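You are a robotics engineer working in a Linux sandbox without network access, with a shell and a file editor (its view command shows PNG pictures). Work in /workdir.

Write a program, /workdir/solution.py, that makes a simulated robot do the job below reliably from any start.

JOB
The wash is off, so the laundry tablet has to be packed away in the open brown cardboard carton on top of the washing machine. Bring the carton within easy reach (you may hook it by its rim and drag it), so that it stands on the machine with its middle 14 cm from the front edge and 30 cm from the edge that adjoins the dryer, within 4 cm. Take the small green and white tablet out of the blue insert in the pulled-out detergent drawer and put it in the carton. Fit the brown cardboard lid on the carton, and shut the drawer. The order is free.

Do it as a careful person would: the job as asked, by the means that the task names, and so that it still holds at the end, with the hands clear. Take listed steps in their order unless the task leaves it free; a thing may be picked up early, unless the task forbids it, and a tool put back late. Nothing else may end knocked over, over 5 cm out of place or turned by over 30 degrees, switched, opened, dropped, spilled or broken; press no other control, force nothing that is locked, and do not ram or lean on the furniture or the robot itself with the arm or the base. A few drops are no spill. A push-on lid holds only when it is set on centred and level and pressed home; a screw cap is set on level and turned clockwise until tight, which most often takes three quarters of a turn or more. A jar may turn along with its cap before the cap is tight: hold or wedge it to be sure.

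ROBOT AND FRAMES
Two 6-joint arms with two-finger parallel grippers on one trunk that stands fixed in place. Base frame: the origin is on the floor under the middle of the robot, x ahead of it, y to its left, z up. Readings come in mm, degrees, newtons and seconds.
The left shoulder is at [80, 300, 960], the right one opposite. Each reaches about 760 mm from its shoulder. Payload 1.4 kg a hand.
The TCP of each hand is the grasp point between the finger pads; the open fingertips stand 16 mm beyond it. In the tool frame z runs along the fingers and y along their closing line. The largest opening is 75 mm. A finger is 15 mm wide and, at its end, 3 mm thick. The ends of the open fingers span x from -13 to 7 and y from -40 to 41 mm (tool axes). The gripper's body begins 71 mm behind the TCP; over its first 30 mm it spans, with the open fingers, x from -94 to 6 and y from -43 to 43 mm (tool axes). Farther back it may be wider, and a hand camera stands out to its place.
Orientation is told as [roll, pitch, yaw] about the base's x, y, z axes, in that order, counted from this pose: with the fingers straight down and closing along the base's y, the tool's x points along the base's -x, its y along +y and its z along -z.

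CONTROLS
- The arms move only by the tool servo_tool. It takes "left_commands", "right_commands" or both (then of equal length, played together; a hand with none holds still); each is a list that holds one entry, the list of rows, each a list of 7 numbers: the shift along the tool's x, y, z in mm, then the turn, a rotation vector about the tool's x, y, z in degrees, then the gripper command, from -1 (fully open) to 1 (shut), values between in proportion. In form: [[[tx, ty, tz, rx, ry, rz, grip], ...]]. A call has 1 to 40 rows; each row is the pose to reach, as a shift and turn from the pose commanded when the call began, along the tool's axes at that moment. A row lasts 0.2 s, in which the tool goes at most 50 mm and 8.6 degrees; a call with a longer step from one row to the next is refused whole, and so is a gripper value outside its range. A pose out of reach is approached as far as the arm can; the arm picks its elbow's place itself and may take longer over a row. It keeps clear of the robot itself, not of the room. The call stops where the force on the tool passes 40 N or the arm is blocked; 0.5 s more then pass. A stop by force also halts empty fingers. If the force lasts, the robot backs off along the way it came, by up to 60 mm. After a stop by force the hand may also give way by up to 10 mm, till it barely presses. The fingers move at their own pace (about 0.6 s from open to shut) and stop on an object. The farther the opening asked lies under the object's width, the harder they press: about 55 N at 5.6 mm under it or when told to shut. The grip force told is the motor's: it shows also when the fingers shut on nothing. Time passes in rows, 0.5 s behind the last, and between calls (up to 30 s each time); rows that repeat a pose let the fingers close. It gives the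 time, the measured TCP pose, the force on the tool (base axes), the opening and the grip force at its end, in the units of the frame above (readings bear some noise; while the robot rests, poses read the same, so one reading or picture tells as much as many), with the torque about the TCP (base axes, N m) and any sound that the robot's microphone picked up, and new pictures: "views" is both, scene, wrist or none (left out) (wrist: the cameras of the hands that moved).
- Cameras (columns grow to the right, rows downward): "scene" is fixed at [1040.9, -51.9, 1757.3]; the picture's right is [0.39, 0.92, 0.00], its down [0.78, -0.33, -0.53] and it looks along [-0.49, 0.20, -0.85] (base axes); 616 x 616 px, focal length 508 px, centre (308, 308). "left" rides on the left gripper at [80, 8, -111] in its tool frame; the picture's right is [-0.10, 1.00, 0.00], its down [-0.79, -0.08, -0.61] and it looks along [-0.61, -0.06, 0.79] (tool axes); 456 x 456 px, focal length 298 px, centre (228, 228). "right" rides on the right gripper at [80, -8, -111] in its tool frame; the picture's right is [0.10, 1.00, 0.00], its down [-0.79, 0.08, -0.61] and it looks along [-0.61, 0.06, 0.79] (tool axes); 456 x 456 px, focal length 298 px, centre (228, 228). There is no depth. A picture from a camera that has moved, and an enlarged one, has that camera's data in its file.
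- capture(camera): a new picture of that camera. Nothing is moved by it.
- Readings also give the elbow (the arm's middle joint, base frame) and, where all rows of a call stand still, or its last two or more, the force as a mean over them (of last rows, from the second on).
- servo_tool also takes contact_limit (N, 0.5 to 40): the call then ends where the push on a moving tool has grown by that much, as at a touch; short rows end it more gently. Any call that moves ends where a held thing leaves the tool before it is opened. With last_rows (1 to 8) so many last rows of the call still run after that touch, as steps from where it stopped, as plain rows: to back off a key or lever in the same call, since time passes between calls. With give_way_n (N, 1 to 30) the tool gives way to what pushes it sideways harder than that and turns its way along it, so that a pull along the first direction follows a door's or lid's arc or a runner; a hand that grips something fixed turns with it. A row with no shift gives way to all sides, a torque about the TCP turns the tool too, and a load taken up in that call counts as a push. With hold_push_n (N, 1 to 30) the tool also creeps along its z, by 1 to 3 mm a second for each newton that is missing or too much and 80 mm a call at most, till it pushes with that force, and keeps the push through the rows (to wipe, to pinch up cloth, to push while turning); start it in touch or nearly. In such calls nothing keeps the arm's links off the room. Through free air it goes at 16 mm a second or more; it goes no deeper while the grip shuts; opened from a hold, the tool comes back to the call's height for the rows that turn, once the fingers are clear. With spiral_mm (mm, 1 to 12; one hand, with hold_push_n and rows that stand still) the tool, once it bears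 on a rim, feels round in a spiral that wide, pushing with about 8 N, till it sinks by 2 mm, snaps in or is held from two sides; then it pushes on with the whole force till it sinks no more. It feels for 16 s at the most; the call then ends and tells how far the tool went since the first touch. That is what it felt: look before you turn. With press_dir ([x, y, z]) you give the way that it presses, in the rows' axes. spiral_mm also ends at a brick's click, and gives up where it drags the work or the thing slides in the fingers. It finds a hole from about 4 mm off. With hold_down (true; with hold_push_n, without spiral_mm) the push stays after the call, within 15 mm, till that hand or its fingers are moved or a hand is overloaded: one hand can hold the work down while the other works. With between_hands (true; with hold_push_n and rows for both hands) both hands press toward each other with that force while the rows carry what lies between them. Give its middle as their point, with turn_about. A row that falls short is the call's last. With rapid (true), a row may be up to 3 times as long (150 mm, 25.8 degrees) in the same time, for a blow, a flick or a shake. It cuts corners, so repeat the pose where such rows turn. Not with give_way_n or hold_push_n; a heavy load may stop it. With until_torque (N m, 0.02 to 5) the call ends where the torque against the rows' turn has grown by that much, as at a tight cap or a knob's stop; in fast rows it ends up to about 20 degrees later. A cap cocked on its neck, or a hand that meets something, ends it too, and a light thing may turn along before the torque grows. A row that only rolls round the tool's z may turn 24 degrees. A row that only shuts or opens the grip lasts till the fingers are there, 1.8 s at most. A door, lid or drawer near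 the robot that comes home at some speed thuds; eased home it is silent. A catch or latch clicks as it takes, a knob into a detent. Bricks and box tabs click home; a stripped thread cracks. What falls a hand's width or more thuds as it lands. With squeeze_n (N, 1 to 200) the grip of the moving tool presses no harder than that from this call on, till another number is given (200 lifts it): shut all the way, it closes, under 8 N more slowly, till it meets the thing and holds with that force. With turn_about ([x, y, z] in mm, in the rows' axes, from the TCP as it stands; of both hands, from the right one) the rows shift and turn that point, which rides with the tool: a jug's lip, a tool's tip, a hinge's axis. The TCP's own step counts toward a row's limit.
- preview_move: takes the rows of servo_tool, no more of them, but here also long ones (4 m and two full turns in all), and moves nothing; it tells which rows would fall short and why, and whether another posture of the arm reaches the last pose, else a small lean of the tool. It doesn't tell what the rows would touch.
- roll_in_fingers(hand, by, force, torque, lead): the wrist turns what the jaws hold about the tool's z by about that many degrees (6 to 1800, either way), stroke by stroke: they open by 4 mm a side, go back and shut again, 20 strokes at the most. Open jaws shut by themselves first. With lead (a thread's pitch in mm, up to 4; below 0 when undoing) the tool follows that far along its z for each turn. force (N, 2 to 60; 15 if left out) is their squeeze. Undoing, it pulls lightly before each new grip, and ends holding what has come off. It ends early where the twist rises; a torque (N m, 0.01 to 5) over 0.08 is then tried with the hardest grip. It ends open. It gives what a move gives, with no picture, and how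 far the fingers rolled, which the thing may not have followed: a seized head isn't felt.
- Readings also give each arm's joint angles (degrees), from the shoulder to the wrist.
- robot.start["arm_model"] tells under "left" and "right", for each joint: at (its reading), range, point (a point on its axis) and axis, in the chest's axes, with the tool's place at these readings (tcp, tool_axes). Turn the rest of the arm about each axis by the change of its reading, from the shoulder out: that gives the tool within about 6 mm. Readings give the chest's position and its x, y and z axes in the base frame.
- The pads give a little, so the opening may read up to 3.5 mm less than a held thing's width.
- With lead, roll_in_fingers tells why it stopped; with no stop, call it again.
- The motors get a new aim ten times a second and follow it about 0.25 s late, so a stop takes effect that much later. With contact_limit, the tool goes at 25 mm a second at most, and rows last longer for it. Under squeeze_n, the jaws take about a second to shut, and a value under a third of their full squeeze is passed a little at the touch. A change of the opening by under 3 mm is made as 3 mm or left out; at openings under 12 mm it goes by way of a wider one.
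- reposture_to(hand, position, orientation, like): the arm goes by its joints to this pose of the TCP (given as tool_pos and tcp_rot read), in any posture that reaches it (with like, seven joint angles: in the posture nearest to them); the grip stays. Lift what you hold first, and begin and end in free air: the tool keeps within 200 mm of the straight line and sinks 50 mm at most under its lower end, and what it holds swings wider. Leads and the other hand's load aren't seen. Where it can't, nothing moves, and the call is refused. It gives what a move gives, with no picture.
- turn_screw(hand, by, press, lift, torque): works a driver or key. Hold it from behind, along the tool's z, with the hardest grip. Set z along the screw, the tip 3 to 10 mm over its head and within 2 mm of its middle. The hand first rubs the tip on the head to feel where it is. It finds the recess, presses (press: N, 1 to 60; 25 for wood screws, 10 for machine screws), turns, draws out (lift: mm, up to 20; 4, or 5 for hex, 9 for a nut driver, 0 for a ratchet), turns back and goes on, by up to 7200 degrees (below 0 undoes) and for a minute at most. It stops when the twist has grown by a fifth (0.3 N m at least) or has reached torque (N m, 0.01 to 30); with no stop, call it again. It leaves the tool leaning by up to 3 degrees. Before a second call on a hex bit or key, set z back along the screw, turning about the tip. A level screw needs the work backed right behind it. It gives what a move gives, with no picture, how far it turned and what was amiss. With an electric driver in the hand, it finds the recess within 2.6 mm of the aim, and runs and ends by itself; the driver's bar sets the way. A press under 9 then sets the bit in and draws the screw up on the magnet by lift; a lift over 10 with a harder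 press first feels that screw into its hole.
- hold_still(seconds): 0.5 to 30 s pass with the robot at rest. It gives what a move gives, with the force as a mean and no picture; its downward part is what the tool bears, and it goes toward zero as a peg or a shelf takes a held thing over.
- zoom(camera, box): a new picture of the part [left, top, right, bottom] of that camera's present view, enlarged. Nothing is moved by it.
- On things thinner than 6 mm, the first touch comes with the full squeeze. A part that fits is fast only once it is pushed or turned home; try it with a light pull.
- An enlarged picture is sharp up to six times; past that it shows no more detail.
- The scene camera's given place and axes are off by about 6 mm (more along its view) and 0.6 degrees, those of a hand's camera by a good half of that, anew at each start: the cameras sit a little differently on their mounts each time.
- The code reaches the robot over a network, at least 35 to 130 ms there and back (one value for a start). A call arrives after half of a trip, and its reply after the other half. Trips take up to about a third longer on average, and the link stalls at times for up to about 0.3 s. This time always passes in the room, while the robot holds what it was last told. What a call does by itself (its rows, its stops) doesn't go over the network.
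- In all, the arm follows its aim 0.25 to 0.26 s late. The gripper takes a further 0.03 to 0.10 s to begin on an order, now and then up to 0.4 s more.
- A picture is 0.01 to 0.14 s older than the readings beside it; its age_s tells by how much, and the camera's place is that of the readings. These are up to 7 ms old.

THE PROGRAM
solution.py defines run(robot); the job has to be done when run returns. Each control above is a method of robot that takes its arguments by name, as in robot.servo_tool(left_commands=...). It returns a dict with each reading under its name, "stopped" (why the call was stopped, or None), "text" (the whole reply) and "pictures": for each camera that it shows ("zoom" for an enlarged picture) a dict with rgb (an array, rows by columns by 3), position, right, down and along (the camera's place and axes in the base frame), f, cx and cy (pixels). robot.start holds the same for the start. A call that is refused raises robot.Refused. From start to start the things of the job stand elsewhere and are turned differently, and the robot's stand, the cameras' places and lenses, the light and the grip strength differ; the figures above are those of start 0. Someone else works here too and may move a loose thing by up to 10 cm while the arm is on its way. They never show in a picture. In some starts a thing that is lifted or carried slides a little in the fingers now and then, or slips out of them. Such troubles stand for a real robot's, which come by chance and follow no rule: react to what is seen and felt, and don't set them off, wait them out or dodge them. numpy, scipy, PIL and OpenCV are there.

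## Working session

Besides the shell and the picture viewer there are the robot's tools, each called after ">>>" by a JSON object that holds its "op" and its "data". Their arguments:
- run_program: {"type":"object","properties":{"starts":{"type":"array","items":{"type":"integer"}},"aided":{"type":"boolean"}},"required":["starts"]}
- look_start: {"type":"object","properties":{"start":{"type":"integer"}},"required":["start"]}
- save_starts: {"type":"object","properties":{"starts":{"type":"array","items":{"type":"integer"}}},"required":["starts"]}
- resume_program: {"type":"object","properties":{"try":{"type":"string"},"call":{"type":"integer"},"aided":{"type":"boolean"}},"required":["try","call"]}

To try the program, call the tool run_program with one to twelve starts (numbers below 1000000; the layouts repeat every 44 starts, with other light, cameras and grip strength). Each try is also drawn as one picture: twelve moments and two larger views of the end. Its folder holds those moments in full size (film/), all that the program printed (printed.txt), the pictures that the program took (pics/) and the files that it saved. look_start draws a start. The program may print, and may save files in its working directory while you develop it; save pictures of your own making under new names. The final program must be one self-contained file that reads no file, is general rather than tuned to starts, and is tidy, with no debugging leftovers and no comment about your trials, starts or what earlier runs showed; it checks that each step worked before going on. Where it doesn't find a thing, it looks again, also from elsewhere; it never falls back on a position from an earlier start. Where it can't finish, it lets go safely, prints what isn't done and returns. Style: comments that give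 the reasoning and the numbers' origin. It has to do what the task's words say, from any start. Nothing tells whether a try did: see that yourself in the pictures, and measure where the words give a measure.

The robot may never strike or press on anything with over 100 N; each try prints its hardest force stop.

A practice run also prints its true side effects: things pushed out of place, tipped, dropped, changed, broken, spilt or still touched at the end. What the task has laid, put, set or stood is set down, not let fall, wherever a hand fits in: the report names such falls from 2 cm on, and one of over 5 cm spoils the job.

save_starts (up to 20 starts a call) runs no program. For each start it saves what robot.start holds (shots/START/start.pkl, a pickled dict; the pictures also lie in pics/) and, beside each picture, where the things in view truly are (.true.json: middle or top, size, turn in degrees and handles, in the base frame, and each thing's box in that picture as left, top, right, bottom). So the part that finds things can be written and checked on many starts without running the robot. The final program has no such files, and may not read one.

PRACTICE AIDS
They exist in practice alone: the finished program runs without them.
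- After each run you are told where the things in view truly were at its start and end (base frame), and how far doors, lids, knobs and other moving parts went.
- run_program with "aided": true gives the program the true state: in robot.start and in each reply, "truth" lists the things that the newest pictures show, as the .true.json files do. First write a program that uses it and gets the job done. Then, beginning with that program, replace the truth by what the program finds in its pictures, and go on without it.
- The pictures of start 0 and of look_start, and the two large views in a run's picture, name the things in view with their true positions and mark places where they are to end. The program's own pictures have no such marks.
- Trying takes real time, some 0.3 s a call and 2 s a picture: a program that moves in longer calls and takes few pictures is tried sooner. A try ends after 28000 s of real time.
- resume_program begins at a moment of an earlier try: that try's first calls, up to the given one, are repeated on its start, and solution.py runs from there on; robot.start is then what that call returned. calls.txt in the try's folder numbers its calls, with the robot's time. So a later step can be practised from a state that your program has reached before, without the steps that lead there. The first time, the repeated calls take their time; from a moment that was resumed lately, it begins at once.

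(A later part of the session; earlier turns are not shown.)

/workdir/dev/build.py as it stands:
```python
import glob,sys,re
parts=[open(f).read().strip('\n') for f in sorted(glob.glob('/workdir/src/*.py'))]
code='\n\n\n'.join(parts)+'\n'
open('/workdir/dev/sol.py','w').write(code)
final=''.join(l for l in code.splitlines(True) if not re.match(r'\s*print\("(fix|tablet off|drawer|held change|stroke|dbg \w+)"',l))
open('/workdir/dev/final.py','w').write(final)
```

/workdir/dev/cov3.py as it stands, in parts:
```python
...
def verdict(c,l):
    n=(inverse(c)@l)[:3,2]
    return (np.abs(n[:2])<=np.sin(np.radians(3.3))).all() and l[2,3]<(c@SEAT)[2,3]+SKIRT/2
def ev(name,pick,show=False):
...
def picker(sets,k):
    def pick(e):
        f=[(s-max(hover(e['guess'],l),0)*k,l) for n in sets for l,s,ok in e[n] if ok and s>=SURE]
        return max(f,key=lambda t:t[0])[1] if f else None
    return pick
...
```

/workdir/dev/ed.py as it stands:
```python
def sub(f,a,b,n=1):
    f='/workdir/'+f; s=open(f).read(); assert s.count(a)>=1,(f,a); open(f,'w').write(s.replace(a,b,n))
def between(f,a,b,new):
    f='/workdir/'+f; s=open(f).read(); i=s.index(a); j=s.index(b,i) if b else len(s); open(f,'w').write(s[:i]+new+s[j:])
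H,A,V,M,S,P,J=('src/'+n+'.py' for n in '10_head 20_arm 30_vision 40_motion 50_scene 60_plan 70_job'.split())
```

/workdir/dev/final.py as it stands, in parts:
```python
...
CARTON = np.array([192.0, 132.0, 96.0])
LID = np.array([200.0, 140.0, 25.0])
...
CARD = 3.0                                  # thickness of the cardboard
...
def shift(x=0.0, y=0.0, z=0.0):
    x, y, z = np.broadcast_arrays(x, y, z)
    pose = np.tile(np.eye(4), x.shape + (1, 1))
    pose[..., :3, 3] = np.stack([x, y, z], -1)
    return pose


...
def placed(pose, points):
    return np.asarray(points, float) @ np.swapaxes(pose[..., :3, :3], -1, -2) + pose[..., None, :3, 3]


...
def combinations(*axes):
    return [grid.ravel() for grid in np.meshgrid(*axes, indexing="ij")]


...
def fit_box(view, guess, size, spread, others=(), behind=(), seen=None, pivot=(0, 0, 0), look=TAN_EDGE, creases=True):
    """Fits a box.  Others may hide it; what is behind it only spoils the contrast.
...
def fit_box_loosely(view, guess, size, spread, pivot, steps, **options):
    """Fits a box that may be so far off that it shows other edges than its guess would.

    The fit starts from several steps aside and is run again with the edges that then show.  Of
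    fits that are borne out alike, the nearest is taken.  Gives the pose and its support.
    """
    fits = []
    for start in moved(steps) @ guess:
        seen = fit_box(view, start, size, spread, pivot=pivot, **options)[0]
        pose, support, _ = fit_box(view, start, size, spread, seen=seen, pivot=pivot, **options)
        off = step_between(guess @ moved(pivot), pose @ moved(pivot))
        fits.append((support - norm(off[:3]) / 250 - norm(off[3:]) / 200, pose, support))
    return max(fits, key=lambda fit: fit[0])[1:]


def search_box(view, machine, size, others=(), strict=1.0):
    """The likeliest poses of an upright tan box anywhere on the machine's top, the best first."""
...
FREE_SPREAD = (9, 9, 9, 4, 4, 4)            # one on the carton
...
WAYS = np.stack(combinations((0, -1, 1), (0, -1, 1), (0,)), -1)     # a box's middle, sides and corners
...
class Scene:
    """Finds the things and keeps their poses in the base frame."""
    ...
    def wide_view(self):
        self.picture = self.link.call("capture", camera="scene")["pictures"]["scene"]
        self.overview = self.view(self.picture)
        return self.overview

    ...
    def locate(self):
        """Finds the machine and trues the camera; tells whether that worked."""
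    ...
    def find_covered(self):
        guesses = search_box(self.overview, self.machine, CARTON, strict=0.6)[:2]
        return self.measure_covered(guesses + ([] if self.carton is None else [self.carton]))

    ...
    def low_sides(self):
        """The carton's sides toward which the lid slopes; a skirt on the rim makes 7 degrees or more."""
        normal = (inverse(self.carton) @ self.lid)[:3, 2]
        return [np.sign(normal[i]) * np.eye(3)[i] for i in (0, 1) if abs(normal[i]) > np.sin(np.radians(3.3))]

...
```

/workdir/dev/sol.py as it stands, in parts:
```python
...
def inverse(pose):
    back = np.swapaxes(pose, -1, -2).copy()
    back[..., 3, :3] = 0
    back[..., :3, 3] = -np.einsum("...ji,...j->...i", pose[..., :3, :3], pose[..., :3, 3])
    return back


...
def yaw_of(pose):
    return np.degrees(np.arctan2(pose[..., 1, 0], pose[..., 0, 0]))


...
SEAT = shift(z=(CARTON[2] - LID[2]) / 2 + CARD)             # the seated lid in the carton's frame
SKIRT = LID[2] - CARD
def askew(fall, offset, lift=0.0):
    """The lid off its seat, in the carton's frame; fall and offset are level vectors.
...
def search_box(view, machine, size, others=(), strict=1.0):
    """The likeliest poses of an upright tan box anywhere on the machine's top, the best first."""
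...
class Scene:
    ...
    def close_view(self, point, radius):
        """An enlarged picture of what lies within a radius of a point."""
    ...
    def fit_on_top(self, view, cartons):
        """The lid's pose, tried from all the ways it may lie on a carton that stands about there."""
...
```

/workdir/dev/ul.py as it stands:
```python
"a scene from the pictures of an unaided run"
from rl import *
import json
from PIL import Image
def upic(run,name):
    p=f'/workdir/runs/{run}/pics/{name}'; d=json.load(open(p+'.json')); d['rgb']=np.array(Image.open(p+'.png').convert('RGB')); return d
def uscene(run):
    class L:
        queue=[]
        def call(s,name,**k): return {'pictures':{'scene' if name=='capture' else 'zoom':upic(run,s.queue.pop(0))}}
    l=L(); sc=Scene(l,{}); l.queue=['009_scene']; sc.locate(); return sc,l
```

```bash
cd /workdir/dev; export OMP_NUM_THREADS=1; cat > t2.py <<'E'
from cov3 import *
for k in (1/80,1/50): ev('B',picker('B',k),True)
ev('AB',picker('AB',1/50),True)
# margins of the verdict for surveys
P=picker('B',1/80); a=[];b=[]
for e in D:
    l=P(e)
    if l is None or e['kind']!='survey': continue
    rel=inverse(e['carton'])@l
    (a if e['L']['centre'][2]<938.5 else b).append((np.degrees(np.abs(rel[:2,2]).max()),rel[2,3]))
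print('seated',len(a),np.percentile(a,[0,50,97,100],axis=0).T); print('askew',len(b),np.percentile(b,[0,3,50,100],axis=0).T)
E
python3 t2.py
```

```text
   035_start121 198 nudge true z 936.0 tilt 0 ct 0 fit [ 1. -1. 38.] [ 0.  -3.6] err 2 WRONG
  none 038_start207 222
   043_start244 251 survey true z 946.0 tilt 8 ct 0 fit [ 4. -2. 44.] [-7.6  0.3] err 32 
   043_start244 284 survey true z 936.0 tilt 0 ct 0 fit [22.  5. 40.] [-0.4  1.3] err 21 
   044_start285 237 nudge true z 936.0 tilt 0 ct 0 fit [17.  1. 47.] [13.2  2.7] err 18 WRONG
   044_start285 241 nudge true z 936.0 tilt 0 ct 0 fit [-1.  0. 57.] [ 4.6 10.6] err 19 WRONG
   058_start425 238 nudge true z 970.0 tilt 23 ct 0 fit [-9.  2. 57.] [-4.4 12. ] err 28 
   075_start587 616 survey true z 936.5 tilt 0 ct 0 fit [11. -4. 50.] [-1.  -0.6] err 16 WRONG
   035_start115 204 nudge true z 936.0 tilt 0 ct 0 fit [ 7. -2. 48.] [ 8.7 -1.9] err 12 WRONG
  none 038_start214 236
   044_start244 204 survey true z 945.0 tilt 8 ct 0 fit [ 2. -2. 44.] [-7.6  0.3] err 32 
   062_start425 212 nudge true z 936.0 tilt 0 ct 0 fit [-3. -1. 41.] [-0. -4.] err 4 WRONG
B 677 none 13 false seated 0 false askew 6 err [ 2.5  5.5  8.8 31.8] tilt [ 0.7  1.2  1.4 13.6]
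   035_start121 198 nudge true z 936.0 tilt 0 ct 0 fit [ 1. -1. 38.] [ 0.  -3.6] err 2 WRONG
  none 038_start207 222
   043_start244 251 survey true z 946.0 tilt 8 ct 0 fit [ 4. -2. 44.] [-7.6  0.3] err 32 
   043_start244 284 survey true z 936.0 tilt 0 ct 0 fit [22.  5. 40.] [-0.4  1.3] err 21 
   044_start285 237 nudge true z 936.0 tilt 0 ct 0 fit [17.  1. 47.] [13.2  2.7] err 18 WRONG
   044_start285 241 nudge true z 936.0 tilt 0 ct 0 fit [-1.  0. 57.] [ 4.6 10.6] err 19 WRONG
   058_start425 238 nudge true z 970.0 tilt 23 ct 0 fit [-9.  2. 57.] [-4.4 12. ] err 28 
   035_start115 204 nudge true z 936.0 tilt 0 ct 0 fit [ 7. -2. 48.] [ 8.7 -1.9] err 12 WRONG
  none 038_start214 236
   044_start244 204 survey true z 945.0 tilt 8 ct 0 fit [ 2. -2. 44.] [-7.6  0.3] err 32 
   062_start425 212 nudge true z 936.0 tilt 0 ct 0 fit [-3. -1. 41.] [-0. -4.] err 4 WRONG
B 677 none 13 false seated 0 false askew 5 err [ 2.4  5.4  8.6 31.8] tilt [ 0.7  1.2  1.4 13.6]
   042_start238 149 nudge true z 936.0 tilt 0 ct 0 fit [ -8. -12.  37.] [-7.1  1.4] err 15 WRONG
   043_start244 251 survey true z 946.0 tilt 8 ct 0 fit [ 4.  1. 47.] [-7.9  0.1] err 32 
   043_start244 284 survey true z 936.0 tilt 0 ct 0 fit [22.  6. 41.] [-0.5  1.3] err 22 
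   044_start285 237 nudge true z 936.0 tilt 0 ct 0 fit [17.  1. 47.] [13.2  2.7] err 18 WRONG
   044_start285 239 nudge true z 936.0 tilt 0 ct 0 fit [ 3.  2. 48.] [4.  6.3] err 10 WRONG
   044_start285 241 nudge true z 936.0 tilt 0 ct 0 fit [ 1. -0. 49.] [2.3 9.4] err 11 WRONG
   044_start322 165 nudge true z 936.0 tilt 0 ct 0 fit [-13.   1.  47.] [-5.3  1. ] err 16 WRONG
   058_start425 238 nudge true z 970.0 tilt 23 ct 0 fit [-9.  2. 57.] [-4.4 12. ] err 28 
   035_start115 204 nudge true z 936.0 tilt 0 ct 0 fit [15.  1. 42.] [ 8.4 -1.9] err 15 WRONG
  none 038_start214 236
   044_start244 204 survey true z 945.0 tilt 8 ct 0 fit [ 3.  0. 48.] [-7.9  0.1] err 32 
   062_start425 212 nudge true z 936.0 tilt 0 ct 0 fit [-0.  0. 43.] [-0.2 -4.1] err 5 WRONG
AB 677 none 11 false seated 0 false askew 7 err [ 2.3  5.2  9.6 32.2] tilt [ 0.6  1.1  1.4 13.6]
seated 255 [[ 0.01  0.75  1.34  1.58]
 [34.47 38.31 40.68 49.69]]
askew 147 [[ 5.04  6.67  8.18 13.57]
 [43.12 44.16 47.42 60.63]]
```

```bash
cd /workdir/dev; export OMP_NUM_THREADS=1; grep -n "FREE_SPREAD\|^WAYS\|CORNERS" ../src/*.py | head -20
```

```text
../src/20_arm.py:83:FINGER_CORNERS = np.array([[-6, 0, 15.5], [7, 0, 15.5], [7, 2.3, 15.5], [-6, 2.3, 15.5],
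../src/50_scene.py:7:FREE_SPREAD = (9, 9, 9, 4, 4, 4)            # one on the carton
../src/50_scene.py:10:STANDING_SPREADS = FLAT_SPREAD, FREE_SPREAD         # a box may have tipped over an edge, or rest on the other
../src/50_scene.py:11:WAYS = np.stack(combinations((0, -1, 1), (0, -1, 1), (0,)), -1)     # a box's middle, sides and corners
../src/50_scene.py:184:        fits = [fit_box(view, carton @ start, LID, FREE_SPREAD, behind=[(carton, CARTON)])
../src/50_scene.py:260:        lid = self.measure(self.lid, LID, FREE_SPREAD, [(self.carton, CARTON)])
../src/50_scene.py:263:        finger = placed(lid @ grasp, (FINGER_CORNERS + [0, LID[2] / 2, 0]) * [1, grasp[2, 1], 1])
```

View /workdir/dev/m.png

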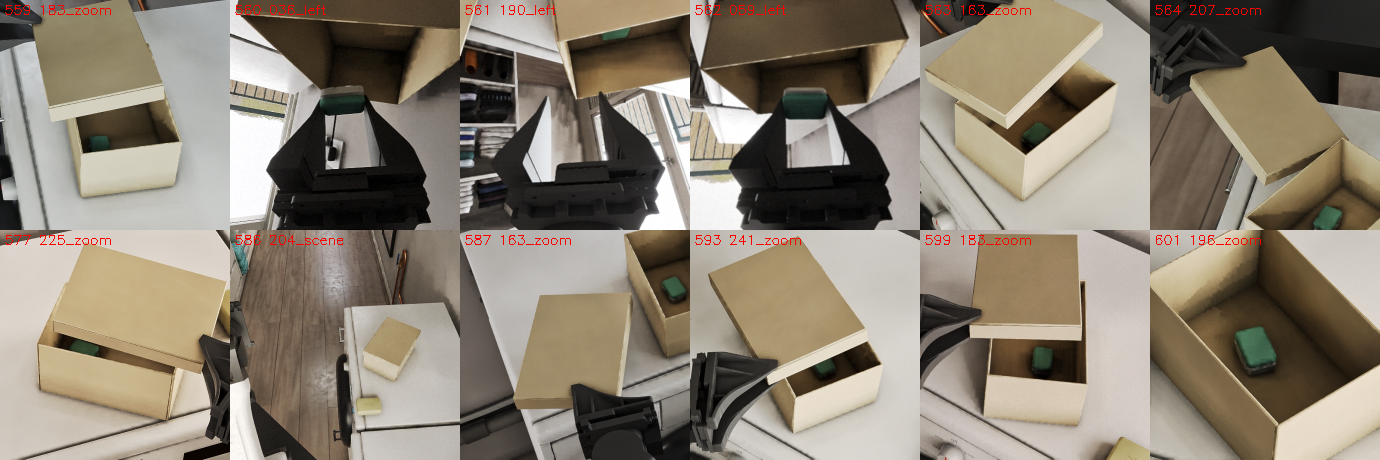

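```bash
cd /workdir/dev; export OMP_NUM_THREADS=1; cat > e1.py <<'E'
from ed import *
sub(S,'''FREE_SPREAD = (9, 9, 9, 4, 4, 4)            # one on the carton
''','''FREE_SPREAD = (9, 9, 9, 4, 4, 4)            # one that may be raised or tipped
COVER_SPREAD = (9, 9, 2, 4, 4, 4)           # the lid on the carton, whose rim sets its height
''')
sub(S,'''        fits = [fit_box(view, carton @ start, LID, FREE_SPREAD, behind=[(carton, CARTON)])
                for carton in cartons for start in starts]
        x, y = combinations(*(np.linspace(-0.42, 0.42, 12) * side for side in LID[:2]))
        for lid, support, _ in sorted(fits, key=lambda fit: -fit[1]):
''','''        fits = []
        for carton, start in itertools.product(cartons, starts):
            lid, support, _ = fit_box(view, carton @ start, LID, COVER_SPREAD, behind=[(carton, CARTON)])
            # Shading on the carton's walls may pass for the skirt of a nearer lid, but that one would hover.
            rim = placed(inverse(lid) @ carton, (WAYS + [0, 0, 1]) * CARTON / 2)
            hover = max(LID[2] / 2 - CARD - rim[:, 2].max(), 0)
            fits.append((hover / 50 - support, lid, support))
        x, y = combinations(*(np.linspace(-0.42, 0.42, 12) * side for side in LID[:2]))
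        for _, lid, support in sorted(fits, key=lambda fit: fit[0]):
''')
E
python3 e1.py; python3 build.py; awk 'length>120' final.py; python3 unused.py
cat > t1.py <<'E'
from ul import *
import os,io,contextlib,importlib.util
def mod(p):
    s=importlib.util.spec_from_file_location('m',p); m=importlib.util.module_from_spec(s); s.loader.exec_module(m); return m
M={'old':mod('final_075.py'),'new':mod('final.py')}
runs=sorted(os.path.basename(p) for pat in sys.argv[2:] for p in glob.glob(f'/workdir/runs/{pat}'))[int(sys.argv[1])::2]
for run in runs:
    names=sorted(f[:-4] for f in os.listdir(f'/workdir/runs/{run}/pics') if f.endswith('.png'))
    sce=[n for n in names if n.endswith('scene')]
    todo=[int(n[:3]) for n in sce[3:] if f'{int(n[:3])+1:03d}_zoom' in names and f'{int(n[:3])+3:03d}_zoom' not in names and f'{int(n[:3])+2:03d}_zoom' not in names]
    res={}
    for key,m in M.items():
        class L:
            def call(s,name,**k): return {'pictures':{'scene' if name=='capture' else 'zoom':upic(run,s.queue.pop(0))}}
        l=L(); sc=m.Scene(l,{}); l.queue=[sce[2]]; sc.locate(); res[key]=[]
        sc.lid=shift(z=950)
        for n in todo:
            l.queue=[f'{n:03d}_scene',f'{n+1:03d}_zoom']; sc.wide_view()
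            ok=sc.find_covered()
            res[key].append('-' if not ok else 'S' if sc.seated else 'L' if not sc.low_sides() else str(len(sc.low_sides())))
    a,b=''.join(res['old']),''.join(res['new']); print(run,a,b,'DIFF '+str([n for n,x,y in zip(todo,a,b) if x!=y]) if a!=b else '',flush=True)
E
time (python3 t1.py 0 '075*' '072*' '066*' >/tmp/c0.txt 2>&1 & python3 t1.py 1 '075*' '072*' '066*' > /tmp/c1.txt 2>&1; wait); sort /tmp/c0.txt /tmp/c1.txt
```

```text
066_start502 1SS 1SS 
066_start503 1SS 1SS 
066_start504 11SS 11SS 
066_start505 1SSS 1SSS 
066_start506 1SS 1SS 
066_start507 1SS 1SS 
066_start508 1SS 1SS 
066_start509 1SS 1SS 
066_start510 1SS 1SS 
066_start511 1SSS 1SSS 
066_start512 1SS 1SS 
066_start513 211111111111111 211111111111111 
072_start542   
072_start548 11SS 11SS 
072_start549 1SS 1SS 
072_start551 1SS 1SS 
072_start552 1SS 1SS 
072_start553 1SS 1SS 
072_start554 1SS 1SS 
072_start555 1LSS 1SSS DIFF [210]
072_start556 1SS -SS DIFF [232]
072_start557 1SS 1SS 
072_start558 1SSS 1SSS 
075_start559 1SS 1SS 
075_start560 1SS 1SS 
075_start561 1SS 1SS 
075_start562 1SS 1SS 
075_start563 1SS 1SS 
075_start564 1SS 1SS 
075_start577 1SS 1SS 
075_start586 1SS 1SS 
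075_start587 1LLLLLLLLLLLLLLLLLLLLLLLLLSLLLLSS 1SSSSSSSSSSSSSSSSSSSSSSSSSSSSSSSS DIFF [196, 212, 233, 251, 272, 286, 300, 313, 329, 342, 355, 369, 382, 395, 410, 425, 441, 454, 470, 485, 500, 515, 528, 546, 560, 598, 615, 639, 657]
075_start593 1SSS 1SSS 
075_start599 1SSS 1SSS 
075_start601 1SSS 1SSS 
real	5m23.573s
user	9m2.374s
sys	0m6.464s
```

```bash
cd /workdir/dev; export OMP_NUM_THREADS=1; cat > t2.py <<'E'
from ul import *
run='072_start556'; n=232
sc,l=uscene(run)
l.queue=[f'{n:03d}_scene']+[f'{n+1:03d}_zoom']*6
sc.wide_view(); sc.lid=shift(z=950)
G=search_box(sc.overview, sc.machine, CARTON, strict=0.6)[:2]
view=sc.close_view(G[0][:3,3],195)
starts = [*askew(SKIRT * WAYS, 17 * WAYS), *askew(SKIRT * WAYS[1:], 40 * WAYS[1:]), shift(z=SKIRT) @ SEAT]
for g in G:
  print('guess',g[:3,3],yaw_of(g))
  for sp in (FREE_SPREAD,COVER_SPREAD):
    F=[]
    for s in starts:
        lid,sup,sh=fit_box(view, g @ s, LID, sp, behind=[(g, CARTON)])
        rim = placed(inverse(lid) @ g, (WAYS + [0, 0, 1]) * CARTON / 2)
        F.append((round(sup,2),lid[:3,3].round(),np.degrees(lid[:2,2]).round(1),round(LID[2]/2-CARD-rim[:,2].max())))
    for f in sorted(F,key=lambda f:-f[0])[:4]: print(' ',sp[2],*f)
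lid=sc.fit_on_top(view,G); print('LID',None if lid is None else lid[:3,3])
Image.fromarray(upic(run,f'{n+1:03d}_zoom')['rgb']).save('m2.png')
E
python3 t2.py
```

```text
guess [553.79 167.52 898.  ] 112.5
  9 0.97 [589. 165. 945.] [ 1.8 -7.4] -4
  9 0.96 [591. 165. 946.] [ 2.9 -7. ] -1
  9 0.96 [591. 165. 946.] [ 2.8 -6.9] -1
  9 0.96 [589. 165. 945.] [ 2.7 -7.5] -4
  2 0.7 [612. 168. 953.] [ 9.6 -2.1] 7
  2 0.62 [572. 178. 936.] [ 1.9 -0.7] -4
  2 0.58 [596. 172. 942.] [10.3 -0. ] -4
  2 0.55 [583. 162. 953.] [14.5 -3.6] -4
guess [563.86 207.5  898.  ] 14.999999999999998
  9 0.55 [557. 202. 933.] [ -8.7 -10.2] -28
  9 0.47 [551. 208. 943.] [-8.6  8.4] -13
  9 0.46 [566. 185. 956.] [-0.7 -8.7] 8
  9 0.44 [535. 192. 931.] [-1.3 -9.1] -18
  2 0.46 [567. 185. 958.] [ 0.1 -8.1] 12
  2 0.43 [554. 187. 947.] [ 1.1 -8.7] 1
  2 0.41 [563. 185. 955.] [ 1.7 -7.8] 12
  2 0.4 [606. 213. 944.] [ 5.6 -5.3] -3
LID None
```

View /workdir/dev/m2.png

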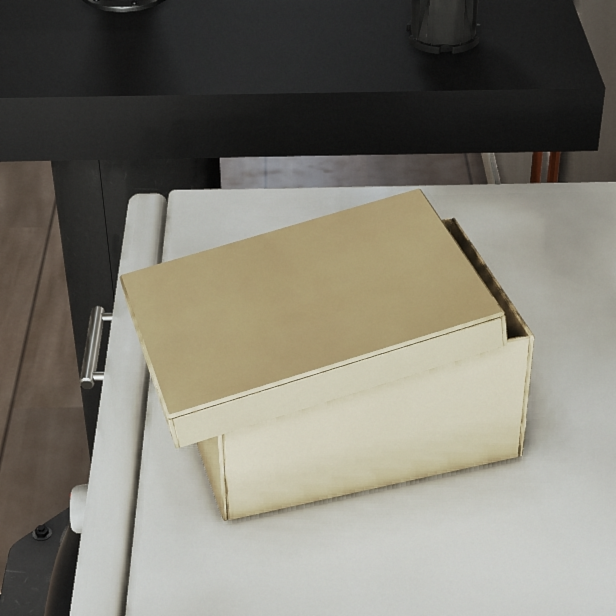

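```bash
cd /workdir/dev; export OMP_NUM_THREADS=1; cat > e1.py <<'E'
from ed import *
sub(S,'''        for carton, start in itertools.product(cartons, starts):
            lid, support, _ = fit_box(view, carton @ start, LID, COVER_SPREAD, behind=[(carton, CARTON)])
''','''        for carton, start, spread in itertools.product(cartons, starts, (COVER_SPREAD, FREE_SPREAD)):
            lid, support, _ = fit_box(view, carton @ start, LID, spread, behind=[(carton, CARTON)])
''')
E
python3 e1.py; python3 build.py; awk 'length>120' final.py; python3 unused.py
time (python3 t1.py 0 '075*' '072*' '071*' '070*' >/tmp/c0.txt 2>&1 & python3 t1.py 1 '075*' '072*' '071*' '070*' > /tmp/c1.txt 2>&1; wait); sort /tmp/c0.txt /tmp/c1.txt | grep -v " 1SS 1SS $"
```

```text
070_start525 11SS 11SS 
070_start527 11SS 11SS 
070_start535 111SSS 111SSS 
071_start537 1SSS 1SSS 
071_start541 LSS 1SS DIFF [249]
071_start542   
071_start543 11SSS 11SSS 
071_start547 11SS 11SS 
072_start542   
072_start548 11SS 11SS 
072_start555 1LSS 1SSS DIFF [210]
072_start558 1SSS 1SSS 
075_start587 1LLLLLLLLLLLLLLLLLLLLLLLLLSLLLLSS 1SSSSSSSSSSSSSSSSSSSSSSSSSSSSSSSS DIFF [196, 212, 233, 251, 272, 286, 300, 313, 329, 342, 355, 369, 382, 395, 410, 425, 441, 454, 470, 485, 500, 515, 528, 546, 560, 598, 615, 639, 657]
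075_start593 1SSS 1SSS 
075_start599 1SSS 1SSS 
075_start601 1SSS 1SSS 
real	7m30.867s
user	13m4.675s
sys	0m8.214s
```

```bash
cd /workdir/dev; export OMP_NUM_THREADS=1; sed -i "s/run='072_start556'; n=232/run='071_start541'; n=249/; s/\[:4\]: print/[:7]: print/" t2.py; python3 t2.py | head -16; cat > t3.py <<'E'
from cov3 import *
for sets,k in (('A',0),('AB',1/50)):
  R=[]
  for e in D:
    if e['L']['centre'][2]<938.5 or e['kind']!='survey': continue
    f=[(s-max(hover(e['guess'],l),0)*k,verdict(e['carton'],l),s) for n in sets for l,s,ok in e[n] if ok]
    a=max([x[0] for x in f if not x[1]],default=0); b=max([x[0] for x in f if x[1]],default=0)
    R.append((round(a-b,2),round(b,2),e['run'],e['k']))
  print(sets,[(float(a),float(b),c,d) for a,b,c,d in sorted(R)[:7]])
E
python3 t3.py
```

```text
guess [662.38 157.09 898.  ] 172.5
  9 0.89 [678. 143. 963.] [-1.   2.7] 20
  9 0.89 [656. 153. 946.] [-7.2  1.5] -3
  9 0.88 [657. 154. 945.] [-6.4  1.2] -2
  9 0.88 [667. 145. 959.] [-7.3  0.9] 10
  9 0.71 [678. 144. 954.] [5.5 3.1] 5
  9 0.7 [661. 147. 951.] [ -3.8 -11.8] -2
  9 0.68 [660. 160. 936.] [1.5 5.4] -8
  2 0.88 [658. 153. 946.] [-6.4  1.3] -2
  2 0.88 [667. 145. 959.] [-7.3  0.9] 9
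  2 0.77 [661. 150. 952.] [-7.   2.6] 1
  2 0.73 [662. 149. 948.] [ -5.8 -12.3] -9
  2 0.72 [663. 153. 940.] [0.6 1.9] 1
  2 0.72 [668. 153. 947.] [0.5 4.8] 5
  2 0.69 [674. 147. 948.] [6. 3.] -2
guess [632.39 167.11 898.  ] 172.5
A [(0.18, 0.81, '038_start213', 393), (0.19, 0.8, '042_start238', 135), (0.19, 0.81, '058_start425', 242), (0.19, 0.81, '058_start425', 260), (0.21, 0.79, '041_start219', 157), (0.23, 0.71, '058_start208', 169), (0.23, 0.77, '064_start455', 249)]
AB [(0.19, 0.46, '038_start207', 216), (0.19, 0.49, '038_start207', 222), (0.19, 0.8, '042_start238', 135), (0.19, 0.81, '058_start425', 242), (0.2, 0.71, '058_start208', 169), (0.21, 0.49, '038_start207', 210), (0.22, 0.77, '038_start213', 393)]
```

View /workdir/dev/m2.png

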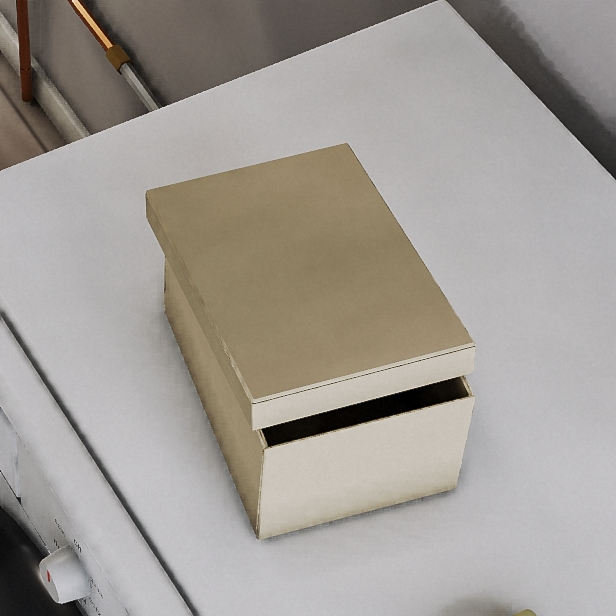

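```bash
cd /workdir/dev; cp final.py ../solution.py; cp final.py final_077.py; grep -n "print(" final.py
```

```text
2442:                print("Setback:", setback)
2456:        print("Not done: " + "; ".join(missing) if missing else "Done.")
```

>>> {"op": "run_program", "data": {"starts": [587,621,630,631,565,566,567,568,569,570,571,572]}}

```text
start 587: the program ran to its end; ended at 283 s after 212 calls; force stops 0; side effects: none; picture: runs/077_start587/film.png
truly, at the start (base frame, mm): keepsake box middle [588.0, -461.0, 898.0], turned 132.0 degrees; washing machine top top [686.0, -318.0, 850.0], turned 135.0 degrees; laundry tablet middle [593.0, 38.0, 754.0], turned 135.0 degrees; keepsake box lid middle [718.0, -112.0, 862.0], turned 103.0 degrees; washing machine detergent drawer middle [575.0, 56.0, 763.0], slid to 170.0 (shut 0.0, open 170.0); tumble dryer programme dial middle [170.0, -464.0, 779.0], turned to 0.0 degrees (shut 0.0, open 210.0); laundry soap bar middle [403.0, -346.0, 864.0], turned 135.0 degrees; washing machine power key middle [350.0, -325.0, 775.0], slid to -0.0 (shut 0.0, open 2.0); detergent insert middle [593.0, 38.0, 766.0], turned -135.0 degrees; washing machine start key middle [389.0, -286.0, 775.0], slid to -0.0 (shut 0.0, open 2.0); tumble dryer cord middle [569.0, -769.0, 781.0]; tumble dryer door middle [74.0, -550.0, 510.0], turned to 0.0 degrees (shut 0.0, open 125.0); tumble dryer plug middle [583.0, -781.0, 1080.0], turned -135.0 degrees; washing machine cord middle [648.0, -703.0, 777.0]
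truly, at the end (base frame, mm): keepsake box middle [638.0, -244.0, 898.0], turned 132.0 degrees; keepsake box lid middle [638.0, -245.0, 936.0], turned 132.0 degrees; washing machine detergent drawer middle [695.0, -64.0, 763.0], slid to 0.0 (shut 0.0, open 170.0); laundry soap bar middle [403.0, -346.0, 864.0], turned 135.0 degrees
truly, parts that move: washing machine detergent drawer slides from 0 (shut) to 170 (open) mm: 170 at the start, -0 to 170 on the way, 0 at the end; tumble dryer programme dial turns from 0 (shut) to 210 (open) degrees: 0 at the start, 0 to 0 on the way, 0 at the end; washing machine power key slides from 0 (shut) to 2 (open) mm: -0 at the start, -0 to -0 on the way, -0 at the end; washing machine start key slides from 0 (shut) to 2 (open) mm: -0 at the start, -0 to -0 on the way, -0 at the end; tumble dryer door turns from 0 (shut) to 125 (open) degrees: 0 at the start, 0 to 0 on the way, 0 at the end; washing machine programme dial turns from 0 (shut) to 300 (open) degrees: 0 at the start, 0 to 0 on the way, 0 at the end; washing machine door turns from 0 (shut) to 125 (open) degrees: 0 at the start, 0 to 0 on the way, 0 at the end; washing machine drum turns from 0 (shut) to 360 (open) degrees: 0 at the start, 0 to 0 on the way, 0 at the end
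Done.

start 621: the program ran to its end; ended at 295 s after 213 calls; force stops 0; side effects: none; picture: runs/077_start621/film.png
truly, at the start (base frame, mm): keepsake box middle [740.0, -496.0, 898.0], turned -141.0 degrees; washing machine top top [686.0, -318.0, 850.0], turned 135.0 degrees; laundry tablet middle [593.0, 38.0, 754.0], turned 135.0 degrees; keepsake box lid middle [874.0, -246.0, 862.0], turned 175.0 degrees; washing machine detergent drawer middle [575.0, 56.0, 763.0], slid to 170.0 (shut 0.0, open 170.0); laundry soap bar middle [493.0, -436.0, 864.0], turned 135.0 degrees; detergent insert middle [593.0, 38.0, 766.0], turned -135.0 degrees; tumble dryer cord middle [569.0, -769.0, 781.0]; tumble dryer door middle [74.0, -550.0, 510.0], turned to 0.0 degrees (shut 0.0, open 125.0); tumble dryer plug middle [583.0, -781.0, 1080.0], turned -135.0 degrees; washing machine cord middle [648.0, -703.0, 777.0]
truly, at the end (base frame, mm): keepsake box middle [638.0, -276.0, 898.0], turned -169.0 degrees; keepsake box lid middle [638.0, -276.0, 936.0], turned -169.0 degrees; washing machine detergent drawer middle [695.0, -64.0, 763.0], slid to 0.0 (shut 0.0, open 170.0); laundry soap bar middle [493.0, -436.0, 864.0], turned 135.0 degrees
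truly, parts that move: washing machine detergent drawer slides from 0 (shut) to 170 (open) mm: 170 at the start, 0 to 170 on the way, 0 at the end; tumble dryer door turns from 0 (shut) to 125 (open) degrees: 0 at the start, 0 to 0 on the way, 0 at the end; washing machine programme dial turns from 0 (shut) to 300 (open) degrees: 0 at the start, 0 to 0 on the way, 0 at the end; washing machine door turns from 0 (shut) to 125 (open) degrees: 0 at the start, 0 to 0 on the way, 0 at the end; tumble dryer programme dial turns from 0 (shut) to 210 (open) degrees: 0 at the start, 0 to 0 on the way, 0 at the end
Setback: the finger has slipped on the lid
Done.

start 630: the program ran to its end; ended at 271 s after 203 calls; force stops 1, the hardest at 40 N; side effects: none; picture: runs/077_start630/film.png
truly, at the start (base frame, mm): keepsake box middle [615.0, -346.0, 898.0], turned -158.0 degrees; washing machine top top [686.0, -318.0, 850.0], turned 135.0 degrees; laundry tablet middle [593.0, 38.0, 754.0], turned 135.0 degrees; keepsake box lid middle [741.0, -141.0, 862.0], turned 161.0 degrees; washing machine detergent drawer middle [575.0, 56.0, 763.0], slid to 170.0 (shut 0.0, open 170.0); laundry soap bar middle [400.0, -343.0, 864.0], turned 135.0 degrees; washing machine power key middle [350.0, -325.0, 775.0], slid to -0.0 (shut 0.0, open 2.0); washing machine start key middle [389.0, -286.0, 775.0], slid to -0.0 (shut 0.0, open 2.0); washing machine programme dial middle [521.0, -142.0, 779.0], turned to 0.0 degrees (shut 0.0, open 300.0); detergent insert middle [593.0, 38.0, 766.0], turned -135.0 degrees
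truly, at the end (base frame, mm): keepsake box middle [632.0, -267.0, 898.0], turned -170.0 degrees; keepsake box lid middle [633.0, -268.0, 936.0], turned -170.0 degrees; washing machine detergent drawer middle [695.0, -64.0, 763.0], slid to 0.0 (shut 0.0, open 170.0); laundry soap bar middle [400.0, -343.0, 864.0], turned 135.0 degrees
truly, parts that move: washing machine detergent drawer slides from 0 (shut) to 170 (open) mm: 170 at the start, -0 to 170 on the way, 0 at the end; washing machine power key slides from 0 (shut) to 2 (open) mm: -0 at the start, -0 to -0 on the way, -0 at the end; washing machine start key slides from 0 (shut) to 2 (open) mm: -0 at the start, -0 to -0 on the way, -0 at the end; washing machine programme dial turns from 0 (shut) to 300 (open) degrees: 0 at the start, 0 to 0 on the way, 0 at the end; tumble dryer programme dial turns from 0 (shut) to 210 (open) degrees: 0 at the start, 0 to 0 on the way, 0 at the end; washing machine door turns from 0 (shut) to 125 (open) degrees: 0 at the start, 0 to 0 on the way, 0 at the end
Setback: the finger has slipped on the lid
Done.

start 631: the program ran to its end; ended at 308 s after 231 calls; force stops 0; side effects: none; picture: runs/077_start631/film.png
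truly, at the start (base frame, mm): keepsake box middle [588.0, -461.0, 898.0], turned 132.0 degrees; washing machine top top [686.0, -318.0, 850.0], turned 135.0 degrees; laundry tablet middle [593.0, 38.0, 754.0], turned 135.0 degrees; keepsake box lid middle [718.0, -112.0, 862.0], turned 103.0 degrees; washing machine detergent drawer middle [575.0, 56.0, 763.0], slid to 170.0 (shut 0.0, open 170.0); tumble dryer programme dial middle [170.0, -464.0, 779.0], turned to 0.0 degrees (shut 0.0, open 210.0); laundry soap bar middle [403.0, -346.0, 864.0], turned 135.0 degrees; washing machine power key middle [350.0, -325.0, 775.0], slid to -0.0 (shut 0.0, open 2.0); detergent insert middle [593.0, 38.0, 766.0], turned -135.0 degrees; washing machine start key middle [389.0, -286.0, 775.0], slid to -0.0 (shut 0.0, open 2.0); tumble dryer cord middle [569.0, -769.0, 781.0]; tumble dryer door middle [74.0, -550.0, 510.0], turned to 0.0 degrees (shut 0.0, open 125.0); tumble dryer plug middle [583.0, -781.0, 1080.0], turned -135.0 degrees; washing machine cord middle [648.0, -703.0, 777.0]
truly, at the end (base frame, mm): keepsake box middle [634.0, -257.0, 898.0], turned 70.0 degrees; keepsake box lid middle [634.0, -257.0, 936.0], turned 70.0 degrees; washing machine detergent drawer middle [695.0, -64.0, 763.0], slid to -0.0 (shut 0.0, open 170.0); laundry soap bar middle [403.0, -346.0, 864.0], turned 135.0 degrees
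truly, parts that move: washing machine detergent drawer slides from 0 (shut) to 170 (open) mm: 170 at the start, -0 to 170 on the way, -0 at the end; tumble dryer programme dial turns from 0 (shut) to 210 (open) degrees: 0 at the start, 0 to 0 on the way, 0 at the end; washing machine power key slides from 0 (shut) to 2 (open) mm: -0 at the start, -0 to -0 on the way, -0 at the end; washing machine start key slides from 0 (shut) to 2 (open) mm: -0 at the start, -0 to -0 on the way, -0 at the end; tumble dryer door turns from 0 (shut) to 125 (open) degrees: 0 at the start, 0 to 0 on the way, 0 at the end; washing machine programme dial turns from 0 (shut) to 300 (open) degrees: 0 at the start, 0 to 0 on the way, 0 at the end; washing machine door turns from 0 (shut) to 125 (open) degrees: 0 at the start, 0 to 0 on the way, 0 at the end; washing machine drum turns from 0 (shut) to 360 (open) degrees: 0 at the start, 0 to 0 on the way, 0 at the end
Setback: the finger has slipped on the lid
Done.

start 565: the program ran to its end; ended at 261 s after 196 calls; force stops 0; side effects: none; picture: runs/077_start565/film.png
truly, at the start (base frame, mm): keepsake box middle [642.0, 373.0, 898.0], turned 90.0 degrees; washing machine top top [640.0, 210.0, 850.0], turned -90.0 degrees; laundry tablet middle [454.0, -108.0, 754.0], turned -90.0 degrees; keepsake box lid middle [470.0, 73.0, 862.0], turned 147.0 degrees; washing machine detergent drawer middle [454.0, -133.0, 763.0], slid to 170.0 (shut 0.0, open 170.0); detergent insert middle [454.0, -108.0, 766.0], turned 0.0 degrees; washing machine programme dial middle [632.0, -31.0, 779.0], turned to 0.0 degrees (shut 0.0, open 300.0)
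truly, at the end (base frame, mm): keepsake box middle [653.0, 127.0, 898.0], turned 144.0 degrees; keepsake box lid middle [653.0, 128.0, 936.0], turned 144.0 degrees; washing machine detergent drawer middle [454.0, 37.0, 763.0], slid to -0.0 (shut 0.0, open 170.0)
truly, parts that move: washing machine detergent drawer slides from 0 (shut) to 170 (open) mm: 170 at the start, -0 to 170 on the way, -0 at the end; washing machine programme dial turns from 0 (shut) to 300 (open) degrees: 0 at the start, 0 to 0 on the way, 0 at the end; washing machine door turns from 0 (shut) to 125 (open) degrees: 0 at the start, 0 to 0 on the way, 0 at the end; washing machine start key slides from 0 (shut) to 2 (open) mm: -0 at the start, -0 to -0 on the way, -0 at the end; washing machine power key slides from 0 (shut) to 2 (open) mm: -0 at the start, -0 to -0 on the way, -0 at the end
Done.

start 566: the program ran to its end; ended at 324 s after 243 calls; force stops 0; side effects: none; picture: runs/077_start566/film.png
truly, at the start (base frame, mm): keepsake box middle [766.0, 364.0, 898.0], turned 11.0 degrees; washing machine top top [640.0, 210.0, 850.0], turned -90.0 degrees; laundry tablet middle [454.0, -108.0, 754.0], turned -90.0 degrees; keepsake box lid middle [460.0, 246.0, 862.0], turned -6.0 degrees; washing machine detergent drawer middle [454.0, -133.0, 763.0], slid to 170.0 (shut 0.0, open 170.0); detergent insert middle [454.0, -108.0, 766.0], turned 0.0 degrees; washing machine programme dial middle [632.0, -31.0, 779.0], turned to 0.0 degrees (shut 0.0, open 300.0)
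truly, at the end (base frame, mm): keepsake box middle [624.0, 142.0, 898.0], turned -68.0 degrees; keepsake box lid middle [624.0, 144.0, 936.0], turned -68.0 degrees; washing machine detergent drawer middle [454.0, 37.0, 763.0], slid to -0.0 (shut 0.0, open 170.0)
truly, parts that move: washing machine detergent drawer slides from 0 (shut) to 170 (open) mm: 170 at the start, -0 to 170 on the way, -0 at the end; washing machine programme dial turns from 0 (shut) to 300 (open) degrees: 0 at the start, 0 to 0 on the way, 0 at the end; washing machine start key slides from 0 (shut) to 2 (open) mm: -0 at the start, -0 to -0 on the way, -0 at the end; washing machine power key slides from 0 (shut) to 2 (open) mm: -0 at the start, -0 to -0 on the way, -0 at the end; washing machine door turns from 0 (shut) to 125 (open) degrees: 0 at the start, 0 to 0 on the way, 0 at the end
Done.

start 567: the program ran to its end; ended at 266 s after 192 calls; force stops 0; side effects: none; picture: runs/077_start567/film.png
truly, at the start (base frame, mm): keepsake box middle [656.0, 290.0, 898.0], turned -145.0 degrees; laundry tablet middle [454.0, -58.0, 754.0], turned -90.0 degrees; keepsake box lid middle [443.0, 269.0, 862.0], turned -96.0 degrees; washing machine detergent drawer middle [454.0, -83.0, 763.0], slid to 170.0 (shut 0.0, open 170.0); detergent insert middle [454.0, -58.0, 766.0], turned 0.0 degrees; washing machine programme dial middle [632.0, 19.0, 779.0], turned to 0.0 degrees (shut 0.0, open 300.0)
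truly, at the end (base frame, mm): keepsake box middle [631.0, 185.0, 898.0], turned -99.0 degrees; keepsake box lid middle [631.0, 186.0, 936.0], turned -99.0 degrees; washing machine detergent drawer middle [454.0, 87.0, 763.0], slid to -0.0 (shut 0.0, open 170.0)
truly, parts that move: washing machine detergent drawer slides from 0 (shut) to 170 (open) mm: 170 at the start, -0 to 170 on the way, -0 at the end; washing machine programme dial turns from 0 (shut) to 300 (open) degrees: 0 at the start, 0 to 0 on the way, 0 at the end; washing machine door turns from 0 (shut) to 125 (open) degrees: 0 at the start, 0 to 0 on the way, 0 at the end; washing machine start key slides from 0 (shut) to 2 (open) mm: -0 at the start, -0 to -0 on the way, -0 at the end; washing machine power key slides from 0 (shut) to 2 (open) mm: -0 at the start, -0 to -0 on the way, -0 at the end
Done.

start 568: the program ran to its end; ended at 303 s after 242 calls; force stops 0; side effects: none; picture: runs/077_start568/film.png
truly, at the start (base frame, mm): keepsake box middle [758.0, 370.0, 898.0], turned 42.0 degrees; laundry tablet middle [504.0, -58.0, 754.0], turned -90.0 degrees; keepsake box lid middle [483.0, 342.0, 862.0], turned -78.0 degrees; washing machine detergent drawer middle [504.0, -83.0, 763.0], slid to 170.0 (shut 0.0, open 170.0); detergent insert middle [504.0, -58.0, 766.0], turned 0.0 degrees; washing machine programme dial middle [682.0, 19.0, 779.0], turned to 0.0 degrees (shut 0.0, open 300.0)
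truly, at the end (base frame, mm): keepsake box middle [679.0, 200.0, 898.0], turned 87.0 degrees; keepsake box lid middle [680.0, 201.0, 936.0], turned -93.0 degrees; washing machine detergent drawer middle [504.0, 87.0, 763.0], slid to -0.0 (shut 0.0, open 170.0)
truly, parts that move: washing machine detergent drawer slides from 0 (shut) to 170 (open) mm: 170 at the start, -0 to 170 on the way, -0 at the end; washing machine programme dial turns from 0 (shut) to 300 (open) degrees: 0 at the start, 0 to 0 on the way, 0 at the end; washing machine door turns from 0 (shut) to 125 (open) degrees: 0 at the start, 0 to 0 on the way, 0 at the end
Done.

start 569: the program ran to its end; ended at 315 s after 229 calls; force stops 0; side effects: none; picture: runs/077_start569/film.png
truly, at the start (base frame, mm): keepsake box middle [734.0, 314.0, 898.0], turned -97.0 degrees; washing machine top top [690.0, 210.0, 850.0], turned -90.0 degrees; laundry tablet middle [504.0, -108.0, 754.0], turned -90.0 degrees; keepsake box lid middle [523.0, 265.0, 862.0], turned -98.0 degrees; washing machine detergent drawer middle [504.0, -133.0, 763.0], slid to 170.0 (shut 0.0, open 170.0); detergent insert middle [504.0, -108.0, 766.0], turned 0.0 degrees; washing machine programme dial middle [682.0, -31.0, 779.0], turned to 0.0 degrees (shut 0.0, open 300.0)
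truly, at the end (base frame, mm): keepsake box middle [674.0, 147.0, 898.0], turned -158.0 degrees; washing machine top top [690.0, 210.0, 850.0], turned -90.0 degrees; keepsake box lid middle [675.0, 148.0, 936.0], turned -158.0 degrees; washing machine detergent drawer middle [504.0, 37.0, 763.0], slid to -0.0 (shut 0.0, open 170.0)
truly, parts that move: washing machine detergent drawer slides from 0 (shut) to 170 (open) mm: 170 at the start, -0 to 170 on the way, -0 at the end; washing machine programme dial turns from 0 (shut) to 300 (open) degrees: 0 at the start, 0 to 0 on the way, 0 at the end; washing machine start key slides from 0 (shut) to 2 (open) mm: -0 at the start, -0 to -0 on the way, -0 at the end; washing machine door turns from 0 (shut) to 125 (open) degrees: 0 at the start, 0 to 0 on the way, 0 at the end; washing machine power key slides from 0 (shut) to 2 (open) mm: -0 at the start, -0 to -0 on the way, -0 at the end
Done.

start 570: the program ran to its end; ended at 305 s after 232 calls; force stops 0; side effects: none; picture: runs/077_start570/film.png
truly, at the start (base frame, mm): keepsake box middle [781.0, 365.0, 898.0], turned 129.0 degrees; washing machine top top [640.0, 310.0, 850.0], turned -90.0 degrees; laundry tablet middle [454.0, -8.0, 754.0], turned -90.0 degrees; keepsake box lid middle [467.0, 371.0, 862.0], turned -38.0 degrees; washing machine detergent drawer middle [454.0, -33.0, 763.0], slid to 170.0 (shut 0.0, open 170.0); detergent insert middle [454.0, -8.0, 766.0], turned 0.0 degrees
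truly, at the end (base frame, mm): keepsake box middle [633.0, 230.0, 898.0], turned 131.0 degrees; washing machine top top [640.0, 310.0, 850.0], turned -90.0 degrees; keepsake box lid middle [634.0, 231.0, 936.0], turned -49.0 degrees; washing machine detergent drawer middle [454.0, 137.0, 763.0], slid to 0.0 (shut 0.0, open 170.0)
truly, parts that move: washing machine detergent drawer slides from 0 (shut) to 170 (open) mm: 170 at the start, -0 to 170 on the way, 0 at the end; washing machine start key slides from 0 (shut) to 2 (open) mm: -0 at the start, -0 to -0 on the way, -0 at the end; washing machine power key slides from 0 (shut) to 2 (open) mm: -0 at the start, -0 to -0 on the way, -0 at the end; washing machine programme dial turns from 0 (shut) to 300 (open) degrees: 0 at the start, 0 to 0 on the way, 0 at the end; washing machine door turns from 0 (shut) to 125 (open) degrees: 0 at the start, 0 to 0 on the way, 0 at the end
Done.

start 571: the program ran to its end; ended at 265 s after 186 calls; force stops 0; side effects: none; picture: runs/077_start571/film.png
truly, at the start (base frame, mm): keepsake box middle [735.0, 449.0, 898.0], turned 51.0 degrees; washing machine top top [640.0, 310.0, 850.0], turned -90.0 degrees; laundry tablet middle [454.0, -8.0, 754.0], turned -90.0 degrees; keepsake box lid middle [442.0, 432.0, 862.0], turned -22.0 degrees; washing machine detergent drawer middle [454.0, -33.0, 763.0], slid to 170.0 (shut 0.0, open 170.0); detergent insert middle [454.0, -8.0, 766.0], turned 0.0 degrees
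truly, at the end (base frame, mm): keepsake box middle [648.0, 233.0, 898.0], turned -23.0 degrees; keepsake box lid middle [649.0, 234.0, 936.0], turned -23.0 degrees; washing machine detergent drawer middle [454.0, 137.0, 763.0], slid to -0.0 (shut 0.0, open 170.0)
truly, parts that move: washing machine detergent drawer slides from 0 (shut) to 170 (open) mm: 170 at the start, -0 to 170 on the way, -0 at the end; washing machine start key slides from 0 (shut) to 2 (open) mm: -0 at the start, -0 to -0 on the way, -0 at the end; washing machine power key slides from 0 (shut) to 2 (open) mm: -0 at the start, -0 to -0 on the way, -0 at the end; washing machine door turns from 0 (shut) to 125 (open) degrees: 0 at the start, 0 to 0 on the way, 0 at the end; washing machine programme dial turns from 0 (shut) to 300 (open) degrees: 0 at the start, 0 to 0 on the way, 0 at the end
Done.

start 572: the program ran to its end; ended at 276 s after 221 calls; force stops 0; side effects: none; picture: runs/077_start572/film.png
truly, at the start (base frame, mm): keepsake box middle [744.0, 394.0, 898.0], turned -14.0 degrees; washing machine top top [590.0, 260.0, 850.0], turned -90.0 degrees; laundry tablet middle [404.0, -58.0, 754.0], turned -90.0 degrees; keepsake box lid middle [388.0, 355.0, 862.0], turned -89.0 degrees; washing machine detergent drawer middle [404.0, -83.0, 763.0], slid to 170.0 (shut 0.0, open 170.0); detergent insert middle [404.0, -58.0, 766.0], turned 0.0 degrees; washing machine programme dial middle [582.0, 19.0, 779.0], turned to 0.0 degrees (shut 0.0, open 300.0); laundry soap bar middle [810.0, 206.0, 864.0], turned -90.0 degrees; washing machine start key middle [777.0, 27.0, 775.0], slid to -0.0 (shut 0.0, open 2.0); washing machine power key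 middle [832.0, 27.0, 775.0], slid to -0.0 (shut 0.0, open 2.0)
truly, at the end (base frame, mm): keepsake box middle [589.0, 182.0, 898.0], turned -89.0 degrees; keepsake box lid middle [590.0, 182.0, 936.0], turned -89.0 degrees; washing machine detergent drawer middle [404.0, 87.0, 763.0], slid to -0.0 (shut 0.0, open 170.0)
truly, parts that move: washing machine detergent drawer slides from 0 (shut) to 170 (open) mm: 170 at the start, -0 to 170 on the way, -0 at the end; washing machine programme dial turns from 0 (shut) to 300 (open) degrees: 0 at the start, 0 to 0 on the way, 0 at the end; washing machine start key slides from 0 (shut) to 2 (open) mm: -0 at the start, -0 to -0 on the way, -0 at the end; washing machine power key slides from 0 (shut) to 2 (open) mm: -0 at the start, -0 to -0 on the way, -0 at the end; washing machine door turns from 0 (shut) to 125 (open) degrees: 0 at the start, 0 to 0 on the way, 0 at the end
Done.
```

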